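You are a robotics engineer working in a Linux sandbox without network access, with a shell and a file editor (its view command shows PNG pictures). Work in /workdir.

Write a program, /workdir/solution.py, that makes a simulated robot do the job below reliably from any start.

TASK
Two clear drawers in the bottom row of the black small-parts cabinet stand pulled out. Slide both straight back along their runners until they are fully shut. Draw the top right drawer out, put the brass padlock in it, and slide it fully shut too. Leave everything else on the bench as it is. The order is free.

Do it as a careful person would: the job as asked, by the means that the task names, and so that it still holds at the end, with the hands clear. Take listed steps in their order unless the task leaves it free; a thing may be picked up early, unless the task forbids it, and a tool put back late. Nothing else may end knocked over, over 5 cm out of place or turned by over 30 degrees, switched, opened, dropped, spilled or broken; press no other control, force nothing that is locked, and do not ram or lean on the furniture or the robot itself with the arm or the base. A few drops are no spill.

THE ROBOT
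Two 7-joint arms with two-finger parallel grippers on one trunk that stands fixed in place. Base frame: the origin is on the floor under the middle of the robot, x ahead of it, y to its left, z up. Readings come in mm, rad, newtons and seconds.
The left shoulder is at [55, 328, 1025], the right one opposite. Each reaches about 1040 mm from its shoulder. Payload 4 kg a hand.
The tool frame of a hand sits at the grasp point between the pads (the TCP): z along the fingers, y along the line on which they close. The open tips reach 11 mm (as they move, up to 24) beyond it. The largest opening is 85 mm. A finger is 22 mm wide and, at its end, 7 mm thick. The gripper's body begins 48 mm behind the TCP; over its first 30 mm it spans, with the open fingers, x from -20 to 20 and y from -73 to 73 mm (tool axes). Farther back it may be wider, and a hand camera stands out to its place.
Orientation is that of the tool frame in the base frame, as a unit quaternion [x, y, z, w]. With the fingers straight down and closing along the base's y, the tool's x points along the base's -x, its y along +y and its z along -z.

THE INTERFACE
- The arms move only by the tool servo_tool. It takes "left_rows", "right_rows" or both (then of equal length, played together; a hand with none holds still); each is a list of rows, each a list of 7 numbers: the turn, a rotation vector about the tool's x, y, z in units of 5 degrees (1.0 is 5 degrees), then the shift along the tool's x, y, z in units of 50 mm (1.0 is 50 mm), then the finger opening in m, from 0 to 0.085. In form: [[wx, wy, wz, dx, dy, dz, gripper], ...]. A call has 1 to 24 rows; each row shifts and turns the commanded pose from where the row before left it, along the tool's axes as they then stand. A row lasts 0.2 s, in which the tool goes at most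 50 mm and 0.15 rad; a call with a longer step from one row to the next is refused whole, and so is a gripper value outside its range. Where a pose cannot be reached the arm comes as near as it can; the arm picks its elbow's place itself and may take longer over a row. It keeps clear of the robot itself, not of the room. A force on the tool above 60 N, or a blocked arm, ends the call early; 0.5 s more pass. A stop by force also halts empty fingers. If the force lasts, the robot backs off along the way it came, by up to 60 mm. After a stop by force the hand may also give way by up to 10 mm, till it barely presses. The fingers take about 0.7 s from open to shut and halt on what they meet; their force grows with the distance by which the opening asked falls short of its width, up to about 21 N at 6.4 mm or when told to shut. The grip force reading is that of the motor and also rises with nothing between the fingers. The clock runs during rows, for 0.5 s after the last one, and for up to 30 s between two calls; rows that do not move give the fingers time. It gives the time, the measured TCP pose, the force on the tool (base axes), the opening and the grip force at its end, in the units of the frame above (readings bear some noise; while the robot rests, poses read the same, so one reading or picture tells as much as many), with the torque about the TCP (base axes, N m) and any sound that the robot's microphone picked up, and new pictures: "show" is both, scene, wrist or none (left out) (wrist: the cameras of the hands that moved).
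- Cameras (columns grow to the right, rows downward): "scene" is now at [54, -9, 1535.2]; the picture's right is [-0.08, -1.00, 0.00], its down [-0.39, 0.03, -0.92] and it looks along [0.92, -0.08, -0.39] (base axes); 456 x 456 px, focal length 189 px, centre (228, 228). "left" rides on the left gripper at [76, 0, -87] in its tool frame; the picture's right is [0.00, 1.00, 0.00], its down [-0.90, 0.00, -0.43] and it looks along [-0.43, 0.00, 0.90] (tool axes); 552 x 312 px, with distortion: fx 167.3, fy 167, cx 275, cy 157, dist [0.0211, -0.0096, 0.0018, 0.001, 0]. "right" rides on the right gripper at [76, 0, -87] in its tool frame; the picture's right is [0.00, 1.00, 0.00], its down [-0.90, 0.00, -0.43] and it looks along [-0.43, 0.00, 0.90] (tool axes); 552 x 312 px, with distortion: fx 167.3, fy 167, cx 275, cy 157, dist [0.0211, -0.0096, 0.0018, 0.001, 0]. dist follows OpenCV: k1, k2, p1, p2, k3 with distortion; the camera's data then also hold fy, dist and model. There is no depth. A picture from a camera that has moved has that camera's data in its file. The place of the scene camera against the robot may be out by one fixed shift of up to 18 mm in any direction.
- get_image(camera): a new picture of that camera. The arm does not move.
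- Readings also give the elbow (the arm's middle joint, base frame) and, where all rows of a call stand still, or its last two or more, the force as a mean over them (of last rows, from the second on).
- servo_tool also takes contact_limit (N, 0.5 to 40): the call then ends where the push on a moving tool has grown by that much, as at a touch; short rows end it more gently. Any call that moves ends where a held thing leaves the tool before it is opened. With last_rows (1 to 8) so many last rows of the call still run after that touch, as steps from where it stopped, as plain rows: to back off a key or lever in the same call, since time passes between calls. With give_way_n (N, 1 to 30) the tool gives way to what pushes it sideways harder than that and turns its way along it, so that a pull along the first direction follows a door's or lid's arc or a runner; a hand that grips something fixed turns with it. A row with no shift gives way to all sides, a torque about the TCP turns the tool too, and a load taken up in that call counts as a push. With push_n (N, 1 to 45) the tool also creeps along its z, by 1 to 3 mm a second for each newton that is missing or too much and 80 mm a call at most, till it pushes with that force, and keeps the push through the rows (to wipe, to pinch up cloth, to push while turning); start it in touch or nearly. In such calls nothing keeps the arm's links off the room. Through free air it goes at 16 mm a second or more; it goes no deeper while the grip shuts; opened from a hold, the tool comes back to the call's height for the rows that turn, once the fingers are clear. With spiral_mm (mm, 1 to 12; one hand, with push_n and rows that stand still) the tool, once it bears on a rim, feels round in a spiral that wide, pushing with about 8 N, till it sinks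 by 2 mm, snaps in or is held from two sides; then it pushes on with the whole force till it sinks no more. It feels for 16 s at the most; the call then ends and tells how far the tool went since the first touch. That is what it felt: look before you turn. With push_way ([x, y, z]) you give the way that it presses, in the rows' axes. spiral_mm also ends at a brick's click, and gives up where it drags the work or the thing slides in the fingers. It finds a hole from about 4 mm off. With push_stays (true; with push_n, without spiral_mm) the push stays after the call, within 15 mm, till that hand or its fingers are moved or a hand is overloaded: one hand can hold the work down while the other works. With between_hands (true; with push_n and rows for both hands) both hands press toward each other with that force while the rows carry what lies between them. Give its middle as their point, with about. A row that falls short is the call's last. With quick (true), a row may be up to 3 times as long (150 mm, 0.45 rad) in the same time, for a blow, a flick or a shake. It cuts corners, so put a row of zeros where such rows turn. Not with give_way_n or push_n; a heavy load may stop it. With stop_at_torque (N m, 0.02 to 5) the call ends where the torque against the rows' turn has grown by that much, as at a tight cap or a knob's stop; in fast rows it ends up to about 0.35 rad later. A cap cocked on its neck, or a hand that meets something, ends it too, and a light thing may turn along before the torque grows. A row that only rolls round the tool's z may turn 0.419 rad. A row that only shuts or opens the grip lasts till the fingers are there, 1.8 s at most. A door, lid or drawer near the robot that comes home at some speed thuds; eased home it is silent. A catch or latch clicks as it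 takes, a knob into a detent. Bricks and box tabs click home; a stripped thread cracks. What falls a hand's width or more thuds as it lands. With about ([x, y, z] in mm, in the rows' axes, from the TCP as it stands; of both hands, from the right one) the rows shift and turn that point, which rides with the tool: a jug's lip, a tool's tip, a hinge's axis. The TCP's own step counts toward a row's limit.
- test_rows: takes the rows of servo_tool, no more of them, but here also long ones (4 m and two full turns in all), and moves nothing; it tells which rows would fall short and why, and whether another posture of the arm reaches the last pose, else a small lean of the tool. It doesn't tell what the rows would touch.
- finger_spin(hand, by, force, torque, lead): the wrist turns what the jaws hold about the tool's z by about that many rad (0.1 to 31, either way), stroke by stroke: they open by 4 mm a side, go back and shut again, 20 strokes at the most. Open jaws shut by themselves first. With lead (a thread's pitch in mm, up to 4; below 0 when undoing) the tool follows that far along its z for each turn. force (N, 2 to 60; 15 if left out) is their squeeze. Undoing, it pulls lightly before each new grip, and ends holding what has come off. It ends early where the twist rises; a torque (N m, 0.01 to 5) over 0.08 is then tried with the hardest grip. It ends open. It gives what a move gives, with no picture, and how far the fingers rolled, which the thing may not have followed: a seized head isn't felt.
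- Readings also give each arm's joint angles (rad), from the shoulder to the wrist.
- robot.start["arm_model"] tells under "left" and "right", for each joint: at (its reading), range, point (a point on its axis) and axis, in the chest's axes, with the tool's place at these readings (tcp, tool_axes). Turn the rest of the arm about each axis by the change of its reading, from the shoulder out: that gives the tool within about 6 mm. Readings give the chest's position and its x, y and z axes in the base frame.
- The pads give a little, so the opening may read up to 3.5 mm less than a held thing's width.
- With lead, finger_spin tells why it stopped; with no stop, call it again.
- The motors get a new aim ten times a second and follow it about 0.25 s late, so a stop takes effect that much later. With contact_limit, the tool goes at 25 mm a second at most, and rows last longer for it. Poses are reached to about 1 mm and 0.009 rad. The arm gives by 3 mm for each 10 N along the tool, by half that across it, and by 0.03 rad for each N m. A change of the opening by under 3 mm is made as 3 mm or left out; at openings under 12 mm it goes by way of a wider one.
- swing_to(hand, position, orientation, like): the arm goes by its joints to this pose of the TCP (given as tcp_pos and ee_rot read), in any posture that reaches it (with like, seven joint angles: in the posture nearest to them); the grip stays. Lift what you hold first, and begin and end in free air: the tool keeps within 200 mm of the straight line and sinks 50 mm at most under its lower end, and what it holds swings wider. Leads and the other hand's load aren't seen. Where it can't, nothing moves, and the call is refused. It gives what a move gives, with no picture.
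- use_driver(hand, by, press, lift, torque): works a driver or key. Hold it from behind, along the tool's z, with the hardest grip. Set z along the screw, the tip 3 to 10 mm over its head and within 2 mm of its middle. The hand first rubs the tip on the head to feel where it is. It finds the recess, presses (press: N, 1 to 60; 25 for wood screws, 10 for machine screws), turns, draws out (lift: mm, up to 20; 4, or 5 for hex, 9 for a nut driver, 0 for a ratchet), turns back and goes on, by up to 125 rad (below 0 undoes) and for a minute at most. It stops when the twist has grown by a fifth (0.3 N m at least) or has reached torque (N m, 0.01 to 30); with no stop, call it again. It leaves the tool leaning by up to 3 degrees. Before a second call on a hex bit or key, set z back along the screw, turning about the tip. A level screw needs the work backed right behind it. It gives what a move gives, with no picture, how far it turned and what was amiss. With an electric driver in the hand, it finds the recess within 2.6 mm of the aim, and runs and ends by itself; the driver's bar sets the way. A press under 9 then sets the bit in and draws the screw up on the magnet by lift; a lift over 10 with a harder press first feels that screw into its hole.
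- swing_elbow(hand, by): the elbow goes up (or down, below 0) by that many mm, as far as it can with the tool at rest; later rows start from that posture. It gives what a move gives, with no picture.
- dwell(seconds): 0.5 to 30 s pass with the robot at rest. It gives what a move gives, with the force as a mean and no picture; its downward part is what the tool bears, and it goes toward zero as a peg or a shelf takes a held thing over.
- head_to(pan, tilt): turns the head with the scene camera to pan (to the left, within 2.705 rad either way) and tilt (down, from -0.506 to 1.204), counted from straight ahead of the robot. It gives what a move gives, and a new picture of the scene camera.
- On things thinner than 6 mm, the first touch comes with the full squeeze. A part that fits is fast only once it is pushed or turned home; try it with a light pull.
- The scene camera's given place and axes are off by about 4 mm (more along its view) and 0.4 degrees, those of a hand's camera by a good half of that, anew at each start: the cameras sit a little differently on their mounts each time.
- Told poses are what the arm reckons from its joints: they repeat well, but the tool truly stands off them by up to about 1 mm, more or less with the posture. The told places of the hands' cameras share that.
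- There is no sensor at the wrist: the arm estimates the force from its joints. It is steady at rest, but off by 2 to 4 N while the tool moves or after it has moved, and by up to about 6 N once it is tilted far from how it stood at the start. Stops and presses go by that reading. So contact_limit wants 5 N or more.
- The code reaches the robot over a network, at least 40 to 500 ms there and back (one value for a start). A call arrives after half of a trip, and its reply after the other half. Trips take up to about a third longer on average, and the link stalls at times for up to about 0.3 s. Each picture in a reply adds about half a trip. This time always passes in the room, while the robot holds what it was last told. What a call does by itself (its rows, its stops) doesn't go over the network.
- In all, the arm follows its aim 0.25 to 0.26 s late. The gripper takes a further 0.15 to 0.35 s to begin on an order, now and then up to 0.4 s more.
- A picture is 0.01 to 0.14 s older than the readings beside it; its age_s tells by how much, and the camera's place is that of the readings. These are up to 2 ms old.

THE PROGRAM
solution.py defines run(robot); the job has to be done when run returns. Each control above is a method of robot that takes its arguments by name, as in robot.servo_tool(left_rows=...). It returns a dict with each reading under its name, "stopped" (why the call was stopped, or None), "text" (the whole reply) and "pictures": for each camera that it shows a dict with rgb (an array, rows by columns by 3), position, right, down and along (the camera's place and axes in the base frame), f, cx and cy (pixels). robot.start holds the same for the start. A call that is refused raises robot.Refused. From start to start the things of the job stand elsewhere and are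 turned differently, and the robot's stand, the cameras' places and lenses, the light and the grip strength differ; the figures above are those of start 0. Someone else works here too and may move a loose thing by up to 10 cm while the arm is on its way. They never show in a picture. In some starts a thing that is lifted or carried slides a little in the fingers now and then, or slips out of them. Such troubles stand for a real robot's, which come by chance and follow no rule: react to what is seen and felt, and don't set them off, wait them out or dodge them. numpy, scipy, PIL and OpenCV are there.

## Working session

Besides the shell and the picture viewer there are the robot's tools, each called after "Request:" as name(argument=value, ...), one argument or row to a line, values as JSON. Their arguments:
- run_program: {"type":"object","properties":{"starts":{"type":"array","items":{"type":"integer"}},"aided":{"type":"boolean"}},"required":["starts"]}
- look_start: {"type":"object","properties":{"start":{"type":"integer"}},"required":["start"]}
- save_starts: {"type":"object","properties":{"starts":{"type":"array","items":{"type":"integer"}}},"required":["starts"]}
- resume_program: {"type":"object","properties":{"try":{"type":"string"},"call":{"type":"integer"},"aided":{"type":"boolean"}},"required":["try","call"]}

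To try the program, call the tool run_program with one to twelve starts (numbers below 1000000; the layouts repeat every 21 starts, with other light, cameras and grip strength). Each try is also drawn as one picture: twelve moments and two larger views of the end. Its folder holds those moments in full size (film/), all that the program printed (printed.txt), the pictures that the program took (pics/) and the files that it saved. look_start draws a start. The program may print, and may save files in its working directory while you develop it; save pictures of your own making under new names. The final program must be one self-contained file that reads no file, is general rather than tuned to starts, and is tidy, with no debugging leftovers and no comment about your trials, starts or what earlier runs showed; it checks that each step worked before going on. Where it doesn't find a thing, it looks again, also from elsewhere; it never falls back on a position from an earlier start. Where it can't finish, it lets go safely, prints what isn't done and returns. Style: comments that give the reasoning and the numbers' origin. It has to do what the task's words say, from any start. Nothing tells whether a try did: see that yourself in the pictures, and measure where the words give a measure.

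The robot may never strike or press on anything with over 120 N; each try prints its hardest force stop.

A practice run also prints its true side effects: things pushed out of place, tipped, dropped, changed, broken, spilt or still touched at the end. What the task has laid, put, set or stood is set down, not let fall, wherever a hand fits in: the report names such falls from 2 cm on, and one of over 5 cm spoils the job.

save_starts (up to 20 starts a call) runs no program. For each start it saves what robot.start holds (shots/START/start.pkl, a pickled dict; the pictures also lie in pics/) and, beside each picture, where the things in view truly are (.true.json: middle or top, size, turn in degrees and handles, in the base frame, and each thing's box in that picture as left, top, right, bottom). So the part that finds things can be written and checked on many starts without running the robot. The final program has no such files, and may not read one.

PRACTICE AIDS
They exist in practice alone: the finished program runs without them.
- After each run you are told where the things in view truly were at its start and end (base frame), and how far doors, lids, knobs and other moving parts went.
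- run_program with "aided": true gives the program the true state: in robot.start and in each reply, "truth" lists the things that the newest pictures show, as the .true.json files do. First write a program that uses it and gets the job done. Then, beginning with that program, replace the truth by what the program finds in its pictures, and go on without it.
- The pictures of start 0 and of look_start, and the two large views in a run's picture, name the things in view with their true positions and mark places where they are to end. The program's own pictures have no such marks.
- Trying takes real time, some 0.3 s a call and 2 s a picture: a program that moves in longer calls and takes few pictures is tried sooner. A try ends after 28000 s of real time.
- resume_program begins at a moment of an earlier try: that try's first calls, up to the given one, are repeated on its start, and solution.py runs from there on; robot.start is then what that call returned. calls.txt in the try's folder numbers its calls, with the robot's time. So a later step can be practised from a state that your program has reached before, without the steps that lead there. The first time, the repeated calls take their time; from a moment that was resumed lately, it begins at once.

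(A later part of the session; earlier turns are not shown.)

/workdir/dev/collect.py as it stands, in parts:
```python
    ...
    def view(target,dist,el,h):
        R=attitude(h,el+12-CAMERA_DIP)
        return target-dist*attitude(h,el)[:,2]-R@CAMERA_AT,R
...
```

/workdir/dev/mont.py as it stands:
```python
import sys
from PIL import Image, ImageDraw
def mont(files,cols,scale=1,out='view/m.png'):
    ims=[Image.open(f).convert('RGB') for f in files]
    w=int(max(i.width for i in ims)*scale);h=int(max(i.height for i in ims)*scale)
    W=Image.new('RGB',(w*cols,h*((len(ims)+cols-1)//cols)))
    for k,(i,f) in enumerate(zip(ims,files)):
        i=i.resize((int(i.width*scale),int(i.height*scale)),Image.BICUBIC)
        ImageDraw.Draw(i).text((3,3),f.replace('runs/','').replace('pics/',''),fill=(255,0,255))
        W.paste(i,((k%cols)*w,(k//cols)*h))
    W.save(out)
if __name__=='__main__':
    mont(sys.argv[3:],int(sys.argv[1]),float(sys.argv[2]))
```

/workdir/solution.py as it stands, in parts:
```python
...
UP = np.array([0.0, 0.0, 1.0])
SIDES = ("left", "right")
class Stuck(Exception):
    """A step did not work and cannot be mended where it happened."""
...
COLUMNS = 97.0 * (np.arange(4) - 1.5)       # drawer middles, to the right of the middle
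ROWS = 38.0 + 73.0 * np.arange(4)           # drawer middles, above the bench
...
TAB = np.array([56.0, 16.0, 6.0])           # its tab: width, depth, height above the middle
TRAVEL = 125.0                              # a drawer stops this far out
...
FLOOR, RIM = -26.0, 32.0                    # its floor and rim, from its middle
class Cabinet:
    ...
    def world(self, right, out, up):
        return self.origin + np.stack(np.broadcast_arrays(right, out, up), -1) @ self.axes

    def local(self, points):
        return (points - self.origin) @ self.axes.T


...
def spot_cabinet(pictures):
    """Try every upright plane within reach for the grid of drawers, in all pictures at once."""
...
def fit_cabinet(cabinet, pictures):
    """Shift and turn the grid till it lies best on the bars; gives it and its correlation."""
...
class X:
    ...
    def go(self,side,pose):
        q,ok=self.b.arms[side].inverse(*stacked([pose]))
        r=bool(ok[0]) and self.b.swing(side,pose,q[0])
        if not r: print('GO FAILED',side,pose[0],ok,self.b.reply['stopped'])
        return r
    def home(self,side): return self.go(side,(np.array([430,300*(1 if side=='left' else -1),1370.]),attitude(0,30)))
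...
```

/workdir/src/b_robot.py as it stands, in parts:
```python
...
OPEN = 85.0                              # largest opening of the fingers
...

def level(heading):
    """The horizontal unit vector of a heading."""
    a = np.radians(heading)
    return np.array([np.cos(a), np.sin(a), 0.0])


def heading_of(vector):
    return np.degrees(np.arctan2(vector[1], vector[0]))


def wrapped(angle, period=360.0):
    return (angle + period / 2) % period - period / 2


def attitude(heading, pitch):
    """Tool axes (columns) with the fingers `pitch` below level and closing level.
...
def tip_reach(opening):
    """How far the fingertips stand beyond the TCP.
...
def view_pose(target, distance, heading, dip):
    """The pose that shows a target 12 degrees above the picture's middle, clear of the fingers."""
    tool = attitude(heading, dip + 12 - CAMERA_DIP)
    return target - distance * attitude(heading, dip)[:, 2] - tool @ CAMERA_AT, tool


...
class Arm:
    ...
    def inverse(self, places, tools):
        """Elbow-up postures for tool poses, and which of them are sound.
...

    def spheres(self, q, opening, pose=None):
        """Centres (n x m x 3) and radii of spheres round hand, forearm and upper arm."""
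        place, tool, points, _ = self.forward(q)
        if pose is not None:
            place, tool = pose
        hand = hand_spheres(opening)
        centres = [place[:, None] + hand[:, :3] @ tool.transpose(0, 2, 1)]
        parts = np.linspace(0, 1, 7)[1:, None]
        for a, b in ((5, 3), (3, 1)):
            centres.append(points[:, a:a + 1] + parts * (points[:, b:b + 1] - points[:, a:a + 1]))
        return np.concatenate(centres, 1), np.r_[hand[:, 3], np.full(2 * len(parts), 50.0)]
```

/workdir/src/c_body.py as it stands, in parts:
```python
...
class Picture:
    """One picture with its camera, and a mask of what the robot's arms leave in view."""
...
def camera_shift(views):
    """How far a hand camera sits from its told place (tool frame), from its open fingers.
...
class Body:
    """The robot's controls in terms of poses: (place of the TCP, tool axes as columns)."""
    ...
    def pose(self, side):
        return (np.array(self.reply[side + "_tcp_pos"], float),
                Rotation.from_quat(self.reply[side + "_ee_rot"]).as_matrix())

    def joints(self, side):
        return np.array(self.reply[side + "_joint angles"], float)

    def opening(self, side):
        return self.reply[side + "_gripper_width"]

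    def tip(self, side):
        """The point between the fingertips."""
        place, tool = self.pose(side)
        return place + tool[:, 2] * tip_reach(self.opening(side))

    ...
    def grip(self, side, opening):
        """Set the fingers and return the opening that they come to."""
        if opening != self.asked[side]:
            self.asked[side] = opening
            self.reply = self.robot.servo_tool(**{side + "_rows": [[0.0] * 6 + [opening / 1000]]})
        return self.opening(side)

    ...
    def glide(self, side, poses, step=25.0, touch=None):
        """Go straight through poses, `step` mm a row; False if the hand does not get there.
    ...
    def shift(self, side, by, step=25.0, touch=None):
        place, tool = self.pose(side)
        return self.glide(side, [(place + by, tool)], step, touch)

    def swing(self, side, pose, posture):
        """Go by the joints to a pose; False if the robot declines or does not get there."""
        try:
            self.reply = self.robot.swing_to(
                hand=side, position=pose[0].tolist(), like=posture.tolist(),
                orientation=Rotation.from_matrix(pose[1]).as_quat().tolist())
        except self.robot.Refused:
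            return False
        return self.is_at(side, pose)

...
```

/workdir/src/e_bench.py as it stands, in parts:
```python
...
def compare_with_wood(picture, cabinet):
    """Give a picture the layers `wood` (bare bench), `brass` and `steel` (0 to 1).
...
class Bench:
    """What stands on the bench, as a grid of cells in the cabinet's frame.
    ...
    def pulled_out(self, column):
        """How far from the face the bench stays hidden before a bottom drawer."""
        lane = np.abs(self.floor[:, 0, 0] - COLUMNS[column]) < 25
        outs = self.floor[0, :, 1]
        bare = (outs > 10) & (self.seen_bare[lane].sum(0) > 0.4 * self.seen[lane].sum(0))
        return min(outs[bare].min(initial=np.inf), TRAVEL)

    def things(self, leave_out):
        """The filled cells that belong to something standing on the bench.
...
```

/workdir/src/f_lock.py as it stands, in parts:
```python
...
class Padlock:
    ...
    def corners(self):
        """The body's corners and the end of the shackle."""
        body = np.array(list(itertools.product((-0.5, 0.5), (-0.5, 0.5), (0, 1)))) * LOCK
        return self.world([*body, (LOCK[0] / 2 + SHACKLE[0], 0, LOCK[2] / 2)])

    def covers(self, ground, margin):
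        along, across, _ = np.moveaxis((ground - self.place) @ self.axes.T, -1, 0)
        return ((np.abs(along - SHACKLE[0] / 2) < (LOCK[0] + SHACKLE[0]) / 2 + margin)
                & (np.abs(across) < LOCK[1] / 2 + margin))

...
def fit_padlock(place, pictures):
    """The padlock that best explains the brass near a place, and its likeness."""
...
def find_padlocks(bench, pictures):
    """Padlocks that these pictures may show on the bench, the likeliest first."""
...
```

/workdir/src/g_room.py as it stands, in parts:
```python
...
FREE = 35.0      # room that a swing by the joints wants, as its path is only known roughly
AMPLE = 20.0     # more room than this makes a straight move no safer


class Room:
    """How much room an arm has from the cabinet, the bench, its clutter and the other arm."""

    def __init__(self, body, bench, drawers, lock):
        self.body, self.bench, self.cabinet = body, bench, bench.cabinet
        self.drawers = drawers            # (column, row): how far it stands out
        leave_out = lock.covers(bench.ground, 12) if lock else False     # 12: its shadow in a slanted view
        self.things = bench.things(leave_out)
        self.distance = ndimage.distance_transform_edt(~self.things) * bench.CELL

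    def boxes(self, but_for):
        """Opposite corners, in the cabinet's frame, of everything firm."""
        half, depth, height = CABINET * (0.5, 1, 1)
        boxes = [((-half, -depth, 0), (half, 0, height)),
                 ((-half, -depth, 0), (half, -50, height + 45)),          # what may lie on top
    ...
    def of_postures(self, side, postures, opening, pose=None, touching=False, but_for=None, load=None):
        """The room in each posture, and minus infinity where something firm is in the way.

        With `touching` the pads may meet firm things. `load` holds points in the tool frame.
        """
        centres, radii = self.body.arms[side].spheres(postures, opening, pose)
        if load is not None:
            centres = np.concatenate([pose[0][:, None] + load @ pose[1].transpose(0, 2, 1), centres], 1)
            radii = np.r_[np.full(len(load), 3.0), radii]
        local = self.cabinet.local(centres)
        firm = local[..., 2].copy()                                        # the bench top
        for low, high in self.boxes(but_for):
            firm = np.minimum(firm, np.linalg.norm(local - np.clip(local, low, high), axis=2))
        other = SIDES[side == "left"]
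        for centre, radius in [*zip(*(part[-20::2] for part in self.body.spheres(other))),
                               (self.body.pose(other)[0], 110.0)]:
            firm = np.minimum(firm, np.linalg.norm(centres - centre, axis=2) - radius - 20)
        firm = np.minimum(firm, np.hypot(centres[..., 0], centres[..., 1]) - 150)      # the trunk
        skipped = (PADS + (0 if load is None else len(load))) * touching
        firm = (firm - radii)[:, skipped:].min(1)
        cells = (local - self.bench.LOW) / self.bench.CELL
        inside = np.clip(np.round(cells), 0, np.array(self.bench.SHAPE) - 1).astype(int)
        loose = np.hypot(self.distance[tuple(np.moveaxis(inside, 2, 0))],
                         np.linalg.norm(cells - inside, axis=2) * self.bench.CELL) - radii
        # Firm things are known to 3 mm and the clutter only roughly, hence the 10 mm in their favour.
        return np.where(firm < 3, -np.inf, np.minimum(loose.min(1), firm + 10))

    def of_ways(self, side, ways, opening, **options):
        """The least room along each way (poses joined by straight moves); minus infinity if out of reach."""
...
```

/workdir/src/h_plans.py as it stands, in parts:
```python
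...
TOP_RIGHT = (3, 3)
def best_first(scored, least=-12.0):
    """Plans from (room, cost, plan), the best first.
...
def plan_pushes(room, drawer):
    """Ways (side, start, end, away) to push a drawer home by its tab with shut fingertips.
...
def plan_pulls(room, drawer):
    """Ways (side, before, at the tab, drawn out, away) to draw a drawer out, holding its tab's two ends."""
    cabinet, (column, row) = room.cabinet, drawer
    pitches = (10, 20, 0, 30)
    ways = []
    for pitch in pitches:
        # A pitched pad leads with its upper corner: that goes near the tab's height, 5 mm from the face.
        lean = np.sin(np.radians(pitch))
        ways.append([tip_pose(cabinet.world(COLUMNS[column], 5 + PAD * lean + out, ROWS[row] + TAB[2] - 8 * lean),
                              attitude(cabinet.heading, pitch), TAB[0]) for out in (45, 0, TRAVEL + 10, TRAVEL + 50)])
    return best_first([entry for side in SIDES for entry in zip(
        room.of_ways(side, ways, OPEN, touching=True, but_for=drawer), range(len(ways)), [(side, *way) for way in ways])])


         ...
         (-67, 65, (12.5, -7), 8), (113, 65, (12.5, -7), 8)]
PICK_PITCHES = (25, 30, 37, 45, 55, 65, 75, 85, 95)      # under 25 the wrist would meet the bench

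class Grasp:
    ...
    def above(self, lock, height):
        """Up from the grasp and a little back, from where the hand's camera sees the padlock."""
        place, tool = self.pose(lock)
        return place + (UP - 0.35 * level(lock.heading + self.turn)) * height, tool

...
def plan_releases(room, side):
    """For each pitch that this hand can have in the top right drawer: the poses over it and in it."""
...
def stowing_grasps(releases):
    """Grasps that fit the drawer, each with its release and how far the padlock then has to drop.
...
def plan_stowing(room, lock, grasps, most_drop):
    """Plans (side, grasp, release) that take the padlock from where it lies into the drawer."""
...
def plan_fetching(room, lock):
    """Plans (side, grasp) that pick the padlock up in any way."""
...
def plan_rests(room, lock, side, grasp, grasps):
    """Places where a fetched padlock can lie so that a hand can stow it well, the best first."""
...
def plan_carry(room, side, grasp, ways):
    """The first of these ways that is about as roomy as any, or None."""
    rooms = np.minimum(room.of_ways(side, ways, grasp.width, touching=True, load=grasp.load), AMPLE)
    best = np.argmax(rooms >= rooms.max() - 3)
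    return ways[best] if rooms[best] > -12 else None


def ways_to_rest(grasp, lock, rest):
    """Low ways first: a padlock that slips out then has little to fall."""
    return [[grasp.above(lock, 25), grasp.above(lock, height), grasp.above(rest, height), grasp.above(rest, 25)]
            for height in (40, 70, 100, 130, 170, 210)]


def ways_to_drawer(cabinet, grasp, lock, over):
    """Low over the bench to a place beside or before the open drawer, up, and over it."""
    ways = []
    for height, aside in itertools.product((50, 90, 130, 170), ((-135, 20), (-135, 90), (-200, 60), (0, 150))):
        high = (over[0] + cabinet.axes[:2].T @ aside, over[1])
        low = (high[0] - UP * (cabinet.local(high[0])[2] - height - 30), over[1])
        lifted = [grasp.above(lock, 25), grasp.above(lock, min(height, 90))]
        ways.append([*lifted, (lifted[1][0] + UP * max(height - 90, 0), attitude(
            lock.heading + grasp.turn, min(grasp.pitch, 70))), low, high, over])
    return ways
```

View /workdir/start0/pics/000_scene.png

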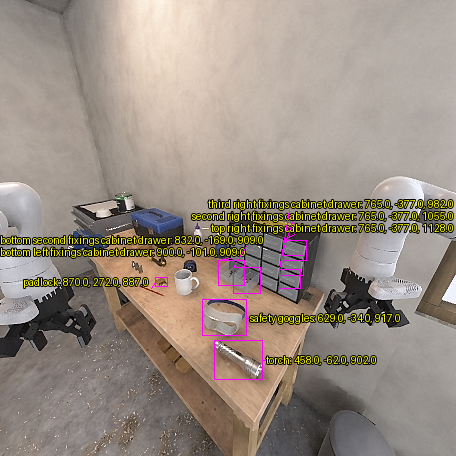

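```bash
cd /workdir && python - <<'EOF'
import re
def sub(f,a,b):
    s=open(f).read(); assert s.count(a)==1,(f,a,s.count(a)); open(f,'w').write(s.replace(a,b))
# Room: the other arm is always parked at its lookout
sub('src/g_room.py','''    def __init__(self, body, bench, drawers, lock):
        self.body, self.bench, self.cabinet = body, bench, bench.cabinet
        self.drawers = drawers            # (column, row): how far it stands out
        leave_out = lock.covers(bench.ground, 12) if lock else False     # 12: its shadow in a slanted view
        self.things = bench.things(leave_out)
''','''    def __init__(self, body, bench, drawers, locks):
        self.body, self.bench, self.cabinet = body, bench, bench.cabinet
        self.drawers = drawers            # (column, row): how far it stands out
        # Where the padlock lies or lay is no obstacle; 12 mm is what it hides in a slanted view.
        self.things = bench.things(np.any([lock.covers(bench.ground, 12) for lock in locks], 0))
''')
sub('src/g_room.py','''        other = SIDES[side == "left"]
        for centre, radius in [*zip(*(part[-20::2] for part in self.body.spheres(other))),
                               (self.body.pose(other)[0], 110.0)]:
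            firm = np.minimum(firm, np.linalg.norm(centres - centre, axis=2) - radius - 20)
''','''        for centre, radius in self.parked[other(side)]:
            firm = np.minimum(firm, np.linalg.norm(centres - centre, axis=2) - radius - 20)
''')
sub('src/g_room.py','''        self.distance = ndimage.distance_transform_edt(~self.things) * bench.CELL
''','''        self.distance = ndimage.distance_transform_edt(~self.things) * bench.CELL
        self.parked = {}                  # an idle arm waits at its lookout: a few big spheres round it
        for side, arm in body.arms.items():
            centres, radii = arm.spheres(arm.posture(LOOKOUT[side])[None], OPEN)
            self.parked[side] = [*zip(centres[0, -20::2], radii[-20::2]), (LOOKOUT[side][0], 110.0)]
''')
sub('src/g_room.py','''AMPLE = 20.0     # more room than this makes a straight move no safer
''','''AMPLE = 20.0     # more room than this makes a straight move no safer

# Before each shoulder and above all that a workbench carries, looking ahead and down.
LOOKOUT = {"left": (np.array([430.0, 300.0, 1370.0]), attitude(0, 30)),
           "right": (np.array([430.0, -300.0, 1370.0]), attitude(0, 30))}
''')
sub('src/b_robot.py','''def level(heading):''','''def other(side):
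    return SIDES[side == "left"]


def level(heading):''')
sub('src/b_robot.py','''    def spheres(self, q, opening, pose=None):''','''    def posture(self, pose):
        return self.inverse(pose[0][None], pose[1][None])[0][0]

    def spheres(self, q, opening, pose=None):''')
sub('src/c_body.py','''    def swing(self, side, pose, posture):''','''    def swing(self, side, pose):''')
sub('src/c_body.py','''like=posture.tolist(),''','''like=self.arms[side].posture(pose).tolist(),''')
sub('src/h_plans.py','''PICK_PITCHES = (25, 30, 37, 45, 55, 65, 75, 85, 95)      # under 25 the wrist would meet the bench''','''PICK_PITCHES = (30, 37, 45, 55, 65, 75, 85, 95)      # flatter, the wrist would graze the bench''')
sub('src/h_plans.py','''for out in (45, 0, TRAVEL + 10, TRAVEL + 50)])''','''for out in (now + 45, now, TRAVEL + 10, TRAVEL + 50)])''')
sub('src/h_plans.py','''    pitches = (10, 20, 0, 30)
    ways = []
    for pitch in pitches:''','''    now = room.drawers.get(drawer, 0.0)
    ways = []
    for pitch in (10, 20, 0, 30):''')
sub('src/h_plans.py','''itertools.product((50, 90, 130, 170), ((-135''','''itertools.product((50, 90, 130, 170, 220, 280), ((-135''')
EOF
cat > src/i_job.py <<'EOF'


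# -------------------------------------------------------------------- the job

TOUCH = 7.0        # N; the force reading wanders by up to 4 N while the hand moves
SURE = 0.45        # likeness from which brass is the padlock; other things stay under 0.4


class Job:
    """What is known of the bench, and the steps of the job."""

    def __init__(self, robot):
        self.body = Body(robot)
        self.drawers = {}        # (column, row): how far it stands out
        self.locks = []          # where the padlock has been seen or set down, the latest last
        self.bench = self.room = None
        self.parked = set()

    # ---- moving an empty hand

    def travel(self, side, pose):
        """Swing a hand that is in free air to another such pose; the other arm makes way."""
        self.park(other(side))
        self.parked.discard(side)
        return self.swing(side, pose)

    def swing(self, side, pose):
        body, arm = self.body, self.body.arms[side]
        here, raised = body.pose(side), []
        for place, tool in (here, pose):
            lifted = (place + UP * 120, attitude(heading_of(tool[:, 1]) + 90, 35))
            raised.append([lifted] if self.room.of_ways(side, [[lifted]], OPEN)[0] > FREE else [])
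        routes = [[*a, *via, *b, pose] for via in ([], [LOOKOUT[side]])
                  for a, b in itertools.product(([], raised[0]), ([], raised[1]))]
        rooms = []
        for route in routes:
            postures = [body.joints(side), *map(arm.posture, route)]
            path = np.vstack([np.linspace(a, b, 25) for a, b in zip(postures, postures[1:])])
            rooms.append(min(self.room.of_postures(side, path, body.opening(side)).min(), FREE))
            if rooms[-1] == FREE:
                break
        return max(rooms) > 10 and all(body.swing(side, via) for via in routes[np.argmax(rooms)])

    def park(self, side):
        if side not in self.parked:
            if not self.swing(side, LOOKOUT[side]):
                raise Stuck(f"the {side} arm finds no way back")
            self.parked.add(side)

    def approach(self, side, pose, opening, **options):
        """Swing to free air near a pose, then go straight in."""
        stand_off = self.room.stand_off(side, pose, opening, **options)
        if stand_off is None or not self.travel(side, stand_off):
            return False
        self.body.grip(side, opening)
        if self.body.glide(side, [pose]):
            return True
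        self.body.glide(side, [stand_off])
        return False

    def withdraw(self, side, **options):
        """Go straight out into free air."""
        place, tool = self.body.pose(side)
        stand_off = self.room.stand_off(side, (place, tool), self.body.opening(side), **options)
        self.body.glide(side, [stand_off or (place + 70 * UP - 70 * tool[:, 2], tool)])

    # ---- looking

    def remap(self, *pictures):
        for picture in pictures:
            self.bench.add(picture)
        self.room = Room(self.body, self.bench, self.drawers, self.locks)

    def look(self, target, views):
        """A picture of a target from the first view (distance, heading, dip) that a hand gets to.

        Headings count from the line between that hand's shoulder and the target.
        """
        for side in sorted(SIDES, key=lambda side: np.linalg.norm(target - self.body.arms[side].shoulder)):
            line = heading_of(target - self.body.arms[side].shoulder)
            poses = [view_pose(target, distance, line + heading, dip) for distance, heading, dip in views]
            for index in np.flatnonzero(self.room.of_ways(side, [[pose] for pose in poses], OPEN) > FREE)[:3]:
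                if self.travel(side, poses[index]):
                    self.body.grip(side, OPEN)
                    picture = self.body.picture(side)
                    self.remap(picture)
                    return [picture]
        return []

    def map_bench(self, cabinet, hand_pictures, scene):
        # The head's camera is told up to 18 mm off, so its picture is laid on the cabinet.
        fitted, likeness = fit_cabinet(cabinet, [scene])
        scene.place += cabinet.origin - fitted.origin
        self.bench = Bench(cabinet)
        self.remap(*hand_pictures, *[scene] * int(likeness > 0.3))

    def find_cabinet(self):
        body = self.body
        for side in SIDES:
            views = [(Picture(body.robot.start["pictures"][side], ((), ())), body.pose(side))]
            if not body.swing(side, LOOKOUT[side]):
                raise Stuck(f"the {side} arm cannot rise")
            body.camera_shift[side] = camera_shift([*views, (body.picture(side), body.pose(side))])
        for turn in (0, 45, -45):
            self.parked = set() if turn else set(SIDES)
            if turn:
                body.reply = body.robot.head_to(pan=np.radians(turn), tilt=0.5)
                for side in SIDES:
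                    body.swing(side, (LOOKOUT[side][0], attitude(turn, 30)))
            *pictures, scene = (body.picture(camera) for camera in (*SIDES, "scene"))
            cabinet, likeness = fit_cabinet(spot_cabinet([*pictures, scene]), [*pictures, scene])
            if likeness > 0.3:
                self.map_bench(cabinet, pictures, scene)
                close = self.look_at_face()
                cabinet, likeness = fit_cabinet(cabinet, close)
                if likeness > 0.6:       # a close view of the face gives about 0.85
                    self.map_bench(cabinet, pictures + close, scene)
                    return
            for side in SIDES:
                self.room and self.park(side)
        raise Stuck("the cabinet is not to be seen")

    def look_at_face(self):
        cabinet = self.bench.cabinet
        middle = cabinet.world(0, 0, 170)
        shoulder = min((arm.shoulder for arm in self.body.arms.values()), key=lambda at: np.linalg.norm(at - middle))
        square = wrapped(cabinet.heading - heading_of(middle - shoulder))
        return self.look(middle, [(distance, part * square, dip) for distance, dip in
                                  ((300, 25), (280, 35), (250, 35), (250, 45), (380, 35)) for part in (0.7, 0.5, 0.3)])

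    def look_down(self, target, distance, headings=(0,)):
        return self.look(target, [(distance + more, heading, dip) for more in (0, 60)
                                  for dip in range(85, 44, -5) for heading in headings])

    def survey(self, rights=(-50, -300, -550), out=220, headings=(0,)):
        """Pictures of the bench from above, each some 500 mm wide."""
        return [picture for right in rights
                for picture in self.look_down(self.bench.cabinet.world(right, out, 0), 400, headings)]

    def spot_padlock(self, pictures):
        """Whether these pictures show the padlock; what seems to be one is looked at from near."""
        for lock, likeness in find_padlocks(self.bench, pictures)[:3]:
            if likeness > 0.25:
                near = self.look_down(lock.place, 280)
                for lock, likeness in find_padlocks(self.bench, near)[:1]:
                    if likeness > SURE:
                        self.locks.append(lock)
                        self.remap()
                        return True
        return False

    def find_padlock(self, pictures):
        """Look in these pictures, then over the whole bench, then from other sides."""
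        if self.spot_padlock(pictures):
            return
        for rights, out, headings in (((-550, -300, -50), 220, (0,)), ((-750, -450), 0, (0,)),
                                      ((-550, -300, 0, 250), 280, (35, -35, 20, -20))):
            for right in rights:
                if self.spot_padlock(self.survey([right], out, headings)):
                    return
        raise Stuck("the padlock is not to be seen")

    # ---- drawers

    def tip_out(self, side):
        return self.bench.cabinet.local(self.body.tip(side))[1]

    def shut(self, drawer):
        """Push a drawer in till it stops, and again more firmly to be sure that it is home."""
        body, outward = self.body, self.bench.cabinet.axes[1]
        for attempt in range(3):
            for side, start, end, away in plan_pushes(self.room, drawer)[attempt:][:4]:
                if self.approach(side, start, 0, but_for=drawer):
                    break
            else:
                break
            beyond = (end[0] - 14 * outward, end[1])
            body.glide(side, [end, beyond], 10, TOUCH)
            for _ in range(4):
                before = self.tip_out(side)
                body.glide(side, [beyond], 3, 12)
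                if before - self.tip_out(side) < 2.5:
                    break
            # The face is known to 2 mm, and the tab meets a slanted fingertip up to 5 mm off its middle.
            left_out = self.tip_out(side) - TAB[1]
            self.drawers[drawer] = max(left_out, 0.0)
            body.glide(side, [(away[0] + self.drawers[drawer] * outward, away[1])])
            self.withdraw(side, but_for=drawer)
            if left_out < 7:
                del self.drawers[drawer]
                return
        raise Stuck("it does not go home")

    def draw_out(self, drawer):
        """Hold the tab by its ends and pull till the drawer meets its stop."""
        body, outward = self.body, self.bench.cabinet.axes[1]
        for attempt in range(3):
            for side, before, at_tab, drawn, _ in plan_pulls(self.room, drawer)[attempt:]:
                if self.approach(side, before, OPEN, but_for=drawer):
                    break
            else:
                break
            body.glide(side, [at_tab], 10, TOUCH)
            body.grip(side, 0)
            start, out = self.tip_out(side), self.drawers.get(drawer, 0.0)
            for _ in range(3):
                if self.holds(side, TAB[0]) and self.drawers.get(drawer, 0.0) < TRAVEL - 6:
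                    body.glide(side, [drawn], 10, TOUCH)
                    self.drawers[drawer] = min(out + self.tip_out(side) - start, TRAVEL)
            held = self.holds(side, TAB[0])
            body.grip(side, OPEN)
            body.shift(side, 40 * outward)
            self.withdraw(side, but_for=drawer)
            if held and self.drawers.get(drawer, 0.0) >= TRAVEL - 6:
                return
        raise Stuck("the top right drawer does not come out")

    # ---- the padlock

    def holds(self, side, width):
        # The pads give by up to 3.5 mm.
        return abs(self.body.opening(side) + 1 - width) < 4.5

    def pick(self, side, grasp):
        """Take the padlock and lift it a little. If not, the hand ends open over the place."""
        body, seen = self.body, self.locks[-1]
        # It may have been moved since it was last seen, so look once more from just above it.
        lock, likeness = fit_padlock(seen.place, [self.glance(side)])
        if likeness < SURE or np.linalg.norm(lock.corners() - seen.corners(), axis=1).max() > 12:
            return False
        self.locks[-1] = lock
        place, tool = grasp.pose(lock)
        # The bench's height is known to 5 mm only, so the open fingers feel for it. They
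        # then rise by as much as their tips come forward in closing.
        rise = 2 + (tip_reach(grasp.width) - tip_reach(grasp.opening)) * -tool[2, 2]
        if body.glide(side, [grasp.above(lock, 25)], 20):
            body.glide(side, [(place + 5 * UP, tool), (place - (rise + 8) * UP, tool)], 3, TOUCH)
            if body.reply["stopped"] and body.pose(side)[0][2] + rise - place[2] < 8:      # higher, a finger is on something
                body.shift(side, rise * UP)
                body.grip(side, 0)
                if self.holds(side, grasp.width):
                    body.glide(side, [grasp.above(lock, 25)], 10)
                    if self.holds(side, grasp.width):
                        return True
                    self.set_down(side, grasp.opening)
        body.grip(side, grasp.opening)
        body.glide(side, [grasp.above(lock, 90)])
        return False

    def glance(self, side):
        picture = self.body.picture(side)
        compare_with_wood(picture, self.bench.cabinet)
        return picture

    def set_down(self, side, opening):
        """Lower whatever the hand may hold till it touches, and let go."""
        body = self.body
        if body.opening(side) > 5:
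            body.shift(side, -UP * (body.tip(side)[2] - self.bench.cabinet.origin[2]), 4, TOUCH)
        body.grip(side, opening)

    def carry(self, side, grasp, way):
        """Follow a way with the padlock. If that fails, the hand ends empty."""
        body = self.body
        if body.glide(side, way) and body.opening(side) > 10:
            return True
        if body.opening(side) > 10:
            raise Stuck("carry")
        body.grip(side, grasp.opening)
        return False

    def lay_down(self, side, grasp, way, rest):
        """Carry the padlock to a place on the bench where a better hold can be had."""
        if self.carry(side, grasp, way):
            self.set_down(side, grasp.opening)
            self.locks.append(rest)
            self.body.glide(side, [grasp.above(rest, 90)], 15)

    def lay_in_drawer(self, side, grasp, way, release):
        """Lower the padlock into the drawer till it or the hand touches, and let go."""
        body, (over, low, lower) = self.body, release
        if not self.carry(side, grasp, way):
            return
        body.glide(side, [low, lower], 4, TOUCH)
        body.grip(side, LOCK[1] + 10)      # no wider: the fingers have 84 mm between the walls
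        body.glide(side, [over], 10)

    def plan_handling(self):
        """The ways to go on with the padlock, the best first: (side, grasp, carrying step)."""
        room, lock = self.room, self.locks[-1]
        grasps = {side: stowing_grasps(plan_releases(room, side)) for side in SIDES}

        def straight_in(most_drop, least_room):
            for side, grasp, release in best_first(plan_stowing(room, lock, grasps, most_drop), least_room)[:6]:
                way = plan_carry(room, side, grasp, ways_to_drawer(room.cabinet, grasp, lock, release[0]))
                if way:
                    yield side, grasp, lambda: self.lay_in_drawer(side, grasp, way, release)

        def by_a_rest():
            for side, grasp in best_first(plan_fetching(room, lock))[:5]:
                for rest in plan_rests(room, lock, side, grasp, grasps):
                    way = plan_carry(room, side, grasp, ways_to_rest(grasp, lock, rest))
                    if way:
                        yield side, grasp, lambda: self.lay_down(side, grasp, way, rest)
                        break

        return itertools.chain(straight_in(18, 5), by_a_rest(), straight_in(35, -12))

    def stow(self):
        for _ in range(8):
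            for side, grasp, carry_on in self.plan_handling():
                if self.approach(side, grasp.above(self.locks[-1], 90), grasp.opening):
                    break
            else:
                raise Stuck("no hand can get at the padlock")
            if self.pick(side, grasp):
                carry_on()
            below = self.body.tip(side)
            self.withdraw(side)
            if self.bench.cabinet.local(below)[2] > ROWS[3] and self.is_stowed():
                return
            self.find_padlock(self.look_down(np.r_[below[:2], self.bench.cabinet.origin[2]], 330))
        raise Stuck("the padlock does not stay in the fingers")

    def is_stowed(self):
        cabinet, (column, row) = self.bench.cabinet, TOP_RIGHT
        self.look_down(cabinet.world(COLUMNS[column], TRAVEL / 2, ROWS[row] + FLOOR), 250)
        return True


def run(robot):
    job = Job(robot)
    job.find_cabinet()
    pictures = job.survey()
    for column in range(4):
        out = job.bench.pulled_out(column)
        if out > 35:
            job.drawers[column, 0] = out
    job.find_padlock(pictures)
    for drawer in sorted(job.drawers, reverse=True):
        job.shut(drawer)
    job.draw_out(TOP_RIGHT)
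    job.stow()
    job.shut(TOP_RIGHT)
    for side in SIDES:
        job.park(side)
EOF
cat > dev/trace.py <<'EOF'


# ======== development tracing (not part of the final program)
import time as _time, pickle as _pickle, traceback as _tb
np.set_printoptions(precision=1, suppress=True, linewidth=170)
_J = {}
def _loc(p):
    j = _J.get('job')
    return j.bench.cabinet.local(p) if j and j.bench else p
def _hp(R):
    j = _J.get('job'); h = j.bench.cabinet.heading if j and j.bench else 0
    return f"h{wrapped(heading_of(R[:,1])+90-h):.0f}p{np.degrees(np.arctan2(-R[2,2],R[2,0])):.0f}"
def _fmt(a):
    if isinstance(a, Grasp): return f"G(turn{a.turn},p{a.pitch},w{a.width})"
    if isinstance(a, Padlock): return f"L({_loc(a.place)[:2]},{a.heading:.0f})"
    if isinstance(a, Cabinet): return f"K({a.origin},{a.heading:.1f})"
    if isinstance(a, Picture): return "pic"
    if isinstance(a, tuple) and len(a) == 2 and isinstance(a[1], np.ndarray) and a[1].shape == (3, 3): return f"{_loc(a[0])}{_hp(a[1])}"
    if isinstance(a, (list, tuple)): return "[" + ",".join(map(_fmt, a[:7])) + "]"
    if isinstance(a, (float, np.floating)): return f"{a:.2f}"
    return str(a)[:40]
_depth = [0]
def _wrap(cls, name, args=True):
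    f = getattr(cls, name)
    def g(self, *a, **k):
        if cls is Job: _J['job'] = self
        print(" " * _depth[0] + name, *(map(_fmt, a) if args else ()), f"t={self.body.reply['time']}")
        _depth[0] += 1
        try: r = f(self, *a, **k)
        finally: _depth[0] -= 1
        if r is not None: print(" " * _depth[0] + "->", name, _fmt(r))
        return r
    setattr(cls, name, g)
for _n in ('find_cabinet', 'find_padlock', 'shut', 'draw_out', 'pick', 'set_down', 'lay_down', 'lay_in_drawer', 'stow', 'is_stowed'):
    if hasattr(Job, _n): _wrap(Job, _n)
def _wrapb(name):
    f = getattr(Body, name)
    def g(self, side, *a, **k):
        before = self.reply
        r = f(self, side, *a, **k)
        rep = self.reply
        if rep is before and name == 'grip': return r
        heard = [l for l in rep['text'].split('\n') if 'heard' in l]
        if name == 'grip' or rep['stopped'] or heard or not r or (name == 'glide' and (len(a) > 2 or k)):
            print(" " * _depth[0] + f". {name} {side[0]} {_fmt(r)} tip{_loc(self.tip(side))}{_hp(self.pose(side)[1])} w{self.opening(side)} F{np.array(rep[side+'_contact_force'])} {(rep['stopped'] or '')[:70]} {heard or ''} t={rep['time']}" + ("" if r or name == 'grip' or rep['stopped'] else " WANTED " + _fmt(a[0])))
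        return r
    setattr(Body, name, g)
for _n in ('glide', 'swing', 'grip'): _wrapb(_n)
def _wrapf(name):
    f = globals()[name]
    def g(*a, **k):
        r = f(*a, **k); print(" " * _depth[0] + "*", name, _fmt(r)); return r
    globals()[name] = g
for _n in ('fit_cabinet', 'find_padlocks'): _wrapf(_n)
_shots = []
_picture = Body.picture
def _pic(self, camera):
    p = _picture(self, camera); _shots.append(p); p.camera = camera; p.number = len(_shots); return p
Body.picture = _pic
_run = run
def run(robot):
    try: _run(robot)
    except Exception: print(_tb.format_exc()[-900:])
    j = _J['job']
    keep = ('place', 'axes', 'focal', 'middle', 'lens', 'camera')
    _pickle.dump(dict(start={k: v for k, v in robot.start.items() if k != 'pictures'}, shift=j.body.camera_shift,
        cab=(j.bench.cabinet.origin, j.bench.cabinet.heading), locks=[(l.place, l.heading) for l in j.locks],
        pics=[dict(rgb=p.rgb.astype(np.uint8), clear=np.packbits(p.clear), **{k: getattr(p, k) for k in keep}) for p in _shots]), open('state.pkl', 'wb'))
    print('end t', j.body.reply['time'], 'cpu', round(_time.process_time()))
EOF
cat > mk.sh <<'EOF'
#!/bin/sh
cd /workdir; if [ "$1" = final ]; then cat src/*.py > solution.py; else cat src/*.py dev/trace.py > solution.py; fi; python -c "import ast;ast.parse(open('solution.py').read())" && wc -l solution.py
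EOF
chmod +x mk.sh; ./mk.sh
```

```text
1342 solution.py
```

Request:
run_program(
  starts=[12],
)

```text
start 12: the program ran to its end; ended at 208 s after 69 calls; force stops 0; side effects: none; picture: runs/013_start12/film.png
truly, at the start (base frame, mm): bottom left fixings cabinet drawer middle [658.0, 516.0, 909.0], slid to 100.0 (shut 0.0, open 125.0); bottom second fixings cabinet drawer middle [658.0, 419.0, 909.0], slid to 100.0 (shut 0.0, open 125.0); top right fixings cabinet drawer middle [758.0, 225.0, 1128.0], slid to 0.0 (shut 0.0, open 125.0); padlock middle [451.0, 920.0, 887.0], turned 114.0 degrees; pencil middle [348.0, 804.0, 884.0], turned -75.0 degrees; mug middle [468.0, 664.0, 927.0], turned -60.0 degrees; seventeen millimetre socket middle [348.0, 930.0, 902.0], turned 60.0 degrees; safety goggles middle [419.0, 371.0, 917.0], turned -70.0 degrees; thirteen millimetre socket middle [348.0, 970.0, 902.0], turned 30.0 degrees
truly, at the end (base frame, mm): bottom left fixings cabinet drawer middle [758.0, 516.0, 909.0], slid to -0.0 (shut 0.0, open 125.0); bottom second fixings cabinet drawer middle [758.0, 419.0, 909.0], slid to -0.0 (shut 0.0, open 125.0); top right fixings cabinet drawer middle [758.0, 225.0, 1128.0], slid to -0.0 (shut 0.0, open 125.0); padlock middle [732.0, 222.0, 1118.0], turned 86.0 degrees; top right fixings cabinet drawer inside top [760.0, 225.0, 1111.0], turned -90.0 degrees; folding rule middle [763.0, 370.0, 1197.0], turned -92.0 degrees; top third fixings cabinet drawer middle [758.0, 322.0, 1128.0], slid to 0.0 (shut 0.0, open 125.0); top second fixings cabinet drawer middle [758.0, 419.0, 1128.0], slid to 0.0 (shut 0.0, open 125.0)
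truly, parts that move: bottom left fixings cabinet drawer slides from 0 (shut) to 125 (open) mm: 100 at the start, -0 to 100 on the way, -0 at the end; bottom second fixings cabinet drawer slides from 0 (shut) to 125 (open) mm: 100 at the start, -0 to 100 on the way, -0 at the end; top right fixings cabinet drawer slides from 0 (shut) to 125 (open) mm: 0 at the start, 0 to 124.8 on the way, -0 at the end; top third fixings cabinet drawer slides from 0 (shut) to 125 (open) mm: 0 at the start, 0 to 0 on the way, 0 at the end; top second fixings cabinet drawer slides from 0 (shut) to 125 (open) mm: 0 at the start, 0 to 0 on the way, 0 at the end; second third fixings cabinet drawer slides from 0 (shut) to 125 (open) mm: 0 at the start, 0 to 0 on the way, 0 at the end; second second fixings cabinet drawer slides from 0 (shut) to 125 (open) mm: 0 at the start, 0 to 0 on the way, 0 at the end; top left fixings cabinet drawer slides from 0 (shut) to 125 (open) mm: 0 at the start, 0 to 0 on the way, 0 at the end
] stopped in row 15 (left hand): the force on the tool changed by as muc ['heard: click'] t=112.2
 . glide l False tip[-145.2   16.9   46.2]h0p35 w0.0 F[-5.5 -1.6  1.2] stopped in row 4 (left hand): the force on the tool changed by as much  t=113.5
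draw_out [3,3] t=115.4
 . grip l 85.20 tip[145.7  63.6 263.3]h-0p30 w85.2 F[-1.7  0.7  0.6]   t=121.7
 . glide l True tip[145.3  18.9 263.8]h-0p30 w85.2 F[-3.3 -1.   2.1]   t=124.7
 . grip l 55.60 tip[144.4  11.1 258.8]h0p30 w55.6 F[-3.9  2.2  1.8]   t=126.6
 . glide l False tip[145.  117.2 258.1]h-0p30 w55.6 F[-2.7 -0.4  0.4] stopped in row 12 (left hand): the force on the tool changed by as muc  t=131.7
 . glide l False tip[145.  134.7 258.3]h0p30 w55.6 F[-0.4  4.7 -0.6] stopped in row 3 (left hand): the force on the tool changed by as much  t=133.4
 . grip l 85.20 tip[146.4 142.9 264.1]h-0p30 w85.2 F[-0.5 -2.   0.7]   t=134.6
 . glide l True tip[146.1 183.1 264.3]h-0p30 w85.2 F[-3.1 -1.3 -0.5]   t=135.5
stow t=136.5
 . grip l 64.40 tip[-538.5  256.4  101.9]h24p55 w64.4 F[-0.3 -0.4  0.4]   t=148.0
 pick left G(turn180.0,p55,w40) t=148.7
  . glide l False tip[-553.   227.3    8.6]h25p55 w64.4 F[-2.4 -1.   0.5] stopped in row 15 (left hand): the force on the tool changed by as muc  t=154.9
  . glide l True tip[-552.8  227.4   13.4]h25p55 w64.4 F[-0.4 -0.7  0.3]   t=155.7
  . grip l 40.00 tip[-553.9  224.5    9.9]h25p55 w40.0 F[-1.5 -0.7 -1.5]   t=157.5
 -> pick True
 lay_in_drawer left G(turn180.0,p55,w40) [[-543.6  245.2   51.9]h24p55,[-534.3  266.   116.9]h24p55,[-534.3  266.   246.9]h24p55,[ 10.5  92.1 250. ]h0p65,[ 10.5  92.1 369.5]h0p65,[145.5  72.1 369.5]h0p65] [[145.5  72.1 369.5]h0p65,[145.5  72.1 273.4]h0p65,[145.5  72.1 265.4]h0p65] t=158.7
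  . glide l False tip[146.8  61.8 256. ]h-0p65 w40.0 F[-2.9 -0.3  0.3] stopped in row 24 (left hand): the force on the tool changed by as muc  t=174.3
  . grip l 50.00 tip[145.5  62.2 258.5]h-0p65 w50.0 F[-0.4  2.   2.8]   t=175.4
 is_stowed t=179.0
  . grip l 85.20 tip[133.9 124.7 363.4]h-11p71 w85.2 F[-1.2 -2.5 -0.6]   t=182.1
 -> is_stowed True
shut [3,3] t=182.1
 . grip l 0.00 tip[145.1 164.3 314.2]h0p25 w0.0 F[-2.6 -1.5  0.1]   t=190.8
 . glide l False tip[144.3  15.8 264. ]h0p25 w0.0 F[-5.7 -1.4 -0.8] stopped in row 16 (left hand): the force on the tool changed by as muc ['heard: click'] t=199.0
 . glide l False tip[146.2  15.4 264.5]h0p25 w0.0 F[-4.9 -2.4  1.2] stopped in row 4 (left hand): the force on the tool changed by as much  t=200.3
end t 207.9 cpu 52
```

View /workdir/runs/013_start12/film.png

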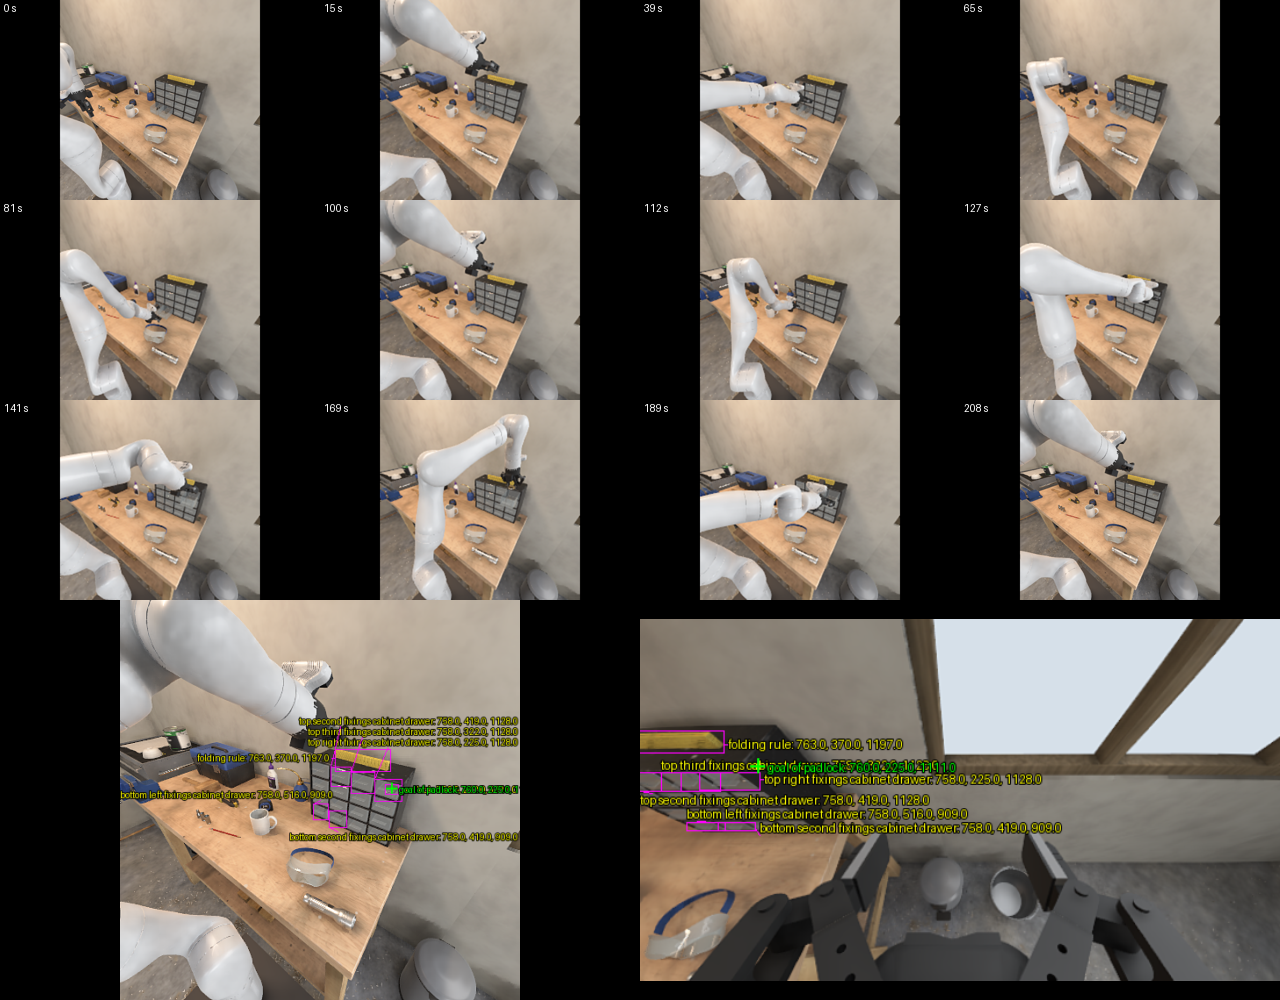

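```bash
cd /workdir && head -22 runs/013_start12/printed.txt | cut -c1-200; ls runs/013_start12/pics | grep png; python dev/mont.py 2 1.3 $(ls runs/013_start12/pics/*.png | tail -4)
```

```text
find_cabinet t=0.0
 * fit_cabinet [K([670.5 366.6 901.2],-0.2),0.61]
 * fit_cabinet [K([674.2 368.3 900.3],-0.0),0.90]
 * fit_cabinet [K([683.4 368.9 877.6],-0.3),0.86]
 * fit_cabinet [K([670.7 366.7 901. ],-0.0),0.90]
find_padlock [pic,pic,pic] t=58.8
 * find_padlocks [[L([-554.1  222.8],-155),0.70],[L([-533.1 -156. ],-168),0.31],[L([-559.8 -153.6],174),0.21],[L([105. 368.],109),0.14]]
 * find_padlocks [[L([-553.4  223.5],-156),0.98],[L([-684.5  203.4],-80),0.09]]
shut [1,0] t=65.5
 . grip l 0.00 tip[-34.4 140.7  95.1]h-15p42 w0.0 F[-3.1 -0.5  0.4]   t=80.1
 . glide l False tip[-34.5  19.3  43.9]h-15p42 w0.0 F[-4.8 -2.1  0.7] stopped in row 14 (left hand): the force on the tool changed by as muc ['heard: click'] t=87.3
 . glide l False tip[-33.7  18.   45.3]h-15p42 w0.0 F[-2.  -0.5 -1.5] stopped in row 4 (left hand): the force on the tool changed by as much  t=88.7
shut [0,0] t=91.4
 . glide l False tip[-145.    16.7   46.5]h0p35 w0.0 F[-3.3  0.   0.7] stopped in row 15 (left hand): the force on the tool changed by as muc ['heard: click'] t=112.2
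 . glide l False tip[-145.2   16.9   46.2]h0p35 w0.0 F[-5.5 -1.6  1.2] stopped in row 4 (left hand): the force on the tool changed by as much  t=113.5
draw_out [3,3] t=115.4
 . grip l 85.20 tip[145.7  63.6 263.3]h-0p30 w85.2 F[-1.7  0.7  0.6]   t=121.7
 . glide l True tip[145.3  18.9 263.8]h-0p30 w85.2 F[-3.3 -1.   2.1]   t=124.7
 . grip l 55.60 tip[144.4  11.1 258.8]h0p30 w55.6 F[-3.9  2.2  1.8]   t=126.6
 . glide l False tip[145.  117.2 258.1]h-0p30 w55.6 F[-2.7 -0.4  0.4] stopped in row 12 (left hand): the force on the tool changed by as muc  t=131.7
 . glide l False tip[145.  134.7 258.3]h0p30 w55.6 F[-0.4  4.7 -0.6] stopped in row 3 (left hand): the force on the tool changed by as much  t=133.4
 . grip l 85.20 tip[146.4 142.9 264.1]h-0p30 w85.2 F[-0.5 -2.   0.7]   t=134.6
000_left.png
000_right.png
000_scene.png
003_left.png
006_right.png
007_left.png
008_right.png
009_scene.png
012_left.png
015_left.png
017_left.png
020_left.png
023_left.png
064_left.png
081_left.png
```

View /workdir/view/m.png

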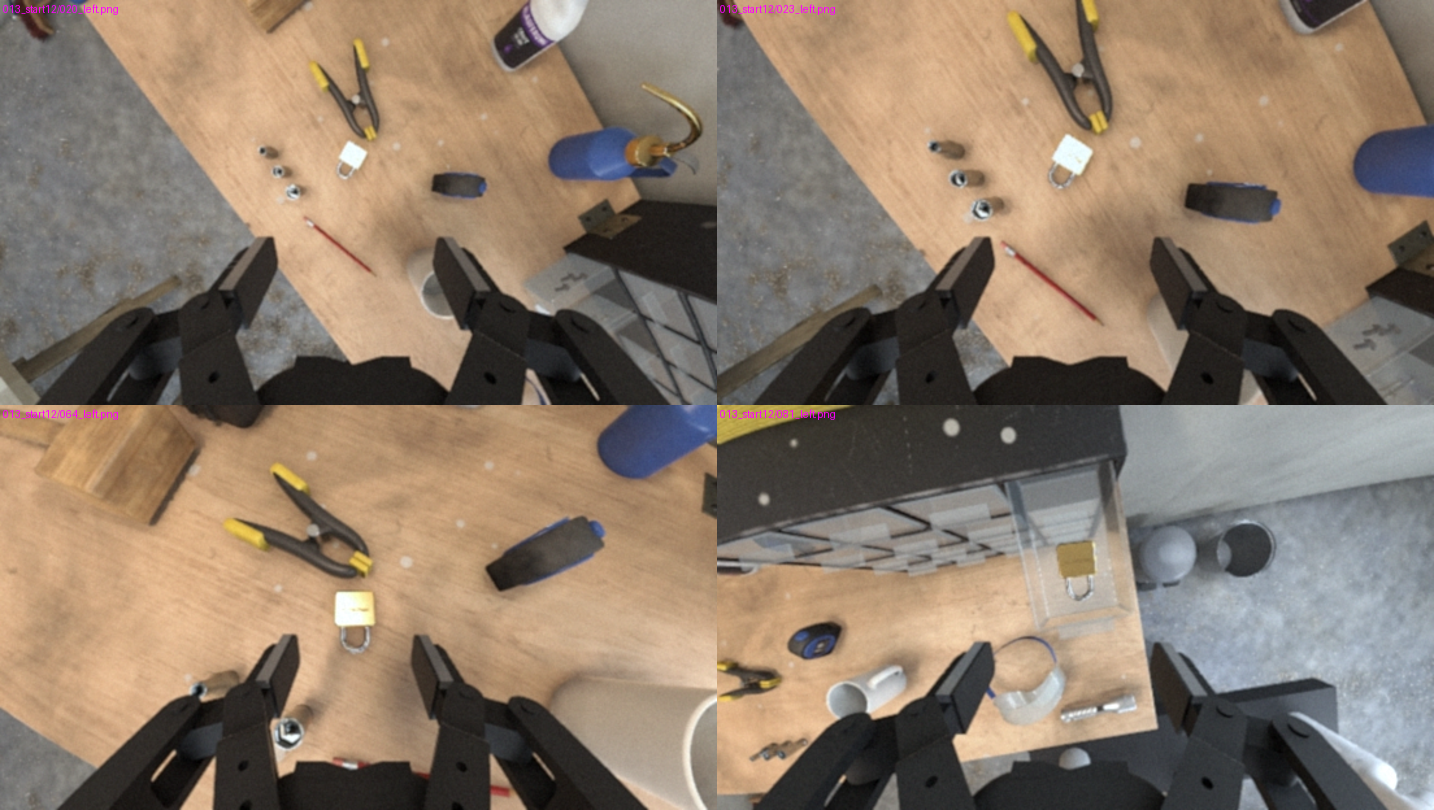

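```bash
cd /workdir && python - <<'EOF'
s=open('dev/trace.py').read()
s=s.replace("_J = {}\n","_J = {}\n_log = open('trace.txt', 'w')\ndef _say(*a):\n    print(*a, file=_log); _log.flush()\n")
s=s.replace('print(" " * _depth[0]','_say(" " * _depth[0]')
s=s.replace("except Exception: print(_tb.format_exc()[-900:])","except Exception as e: _say(_tb.format_exc()); print('EXC', repr(e))")
s=s.replace("print('end t', j.body.reply['time'], 'cpu', round(_time.process_time()))","_say('end t', j.body.reply['time'], 'cpu', round(_time.process_time()))")
open('dev/trace.py','w').write(s)
EOF
./mk.sh
```

```text
1345 solution.py
```

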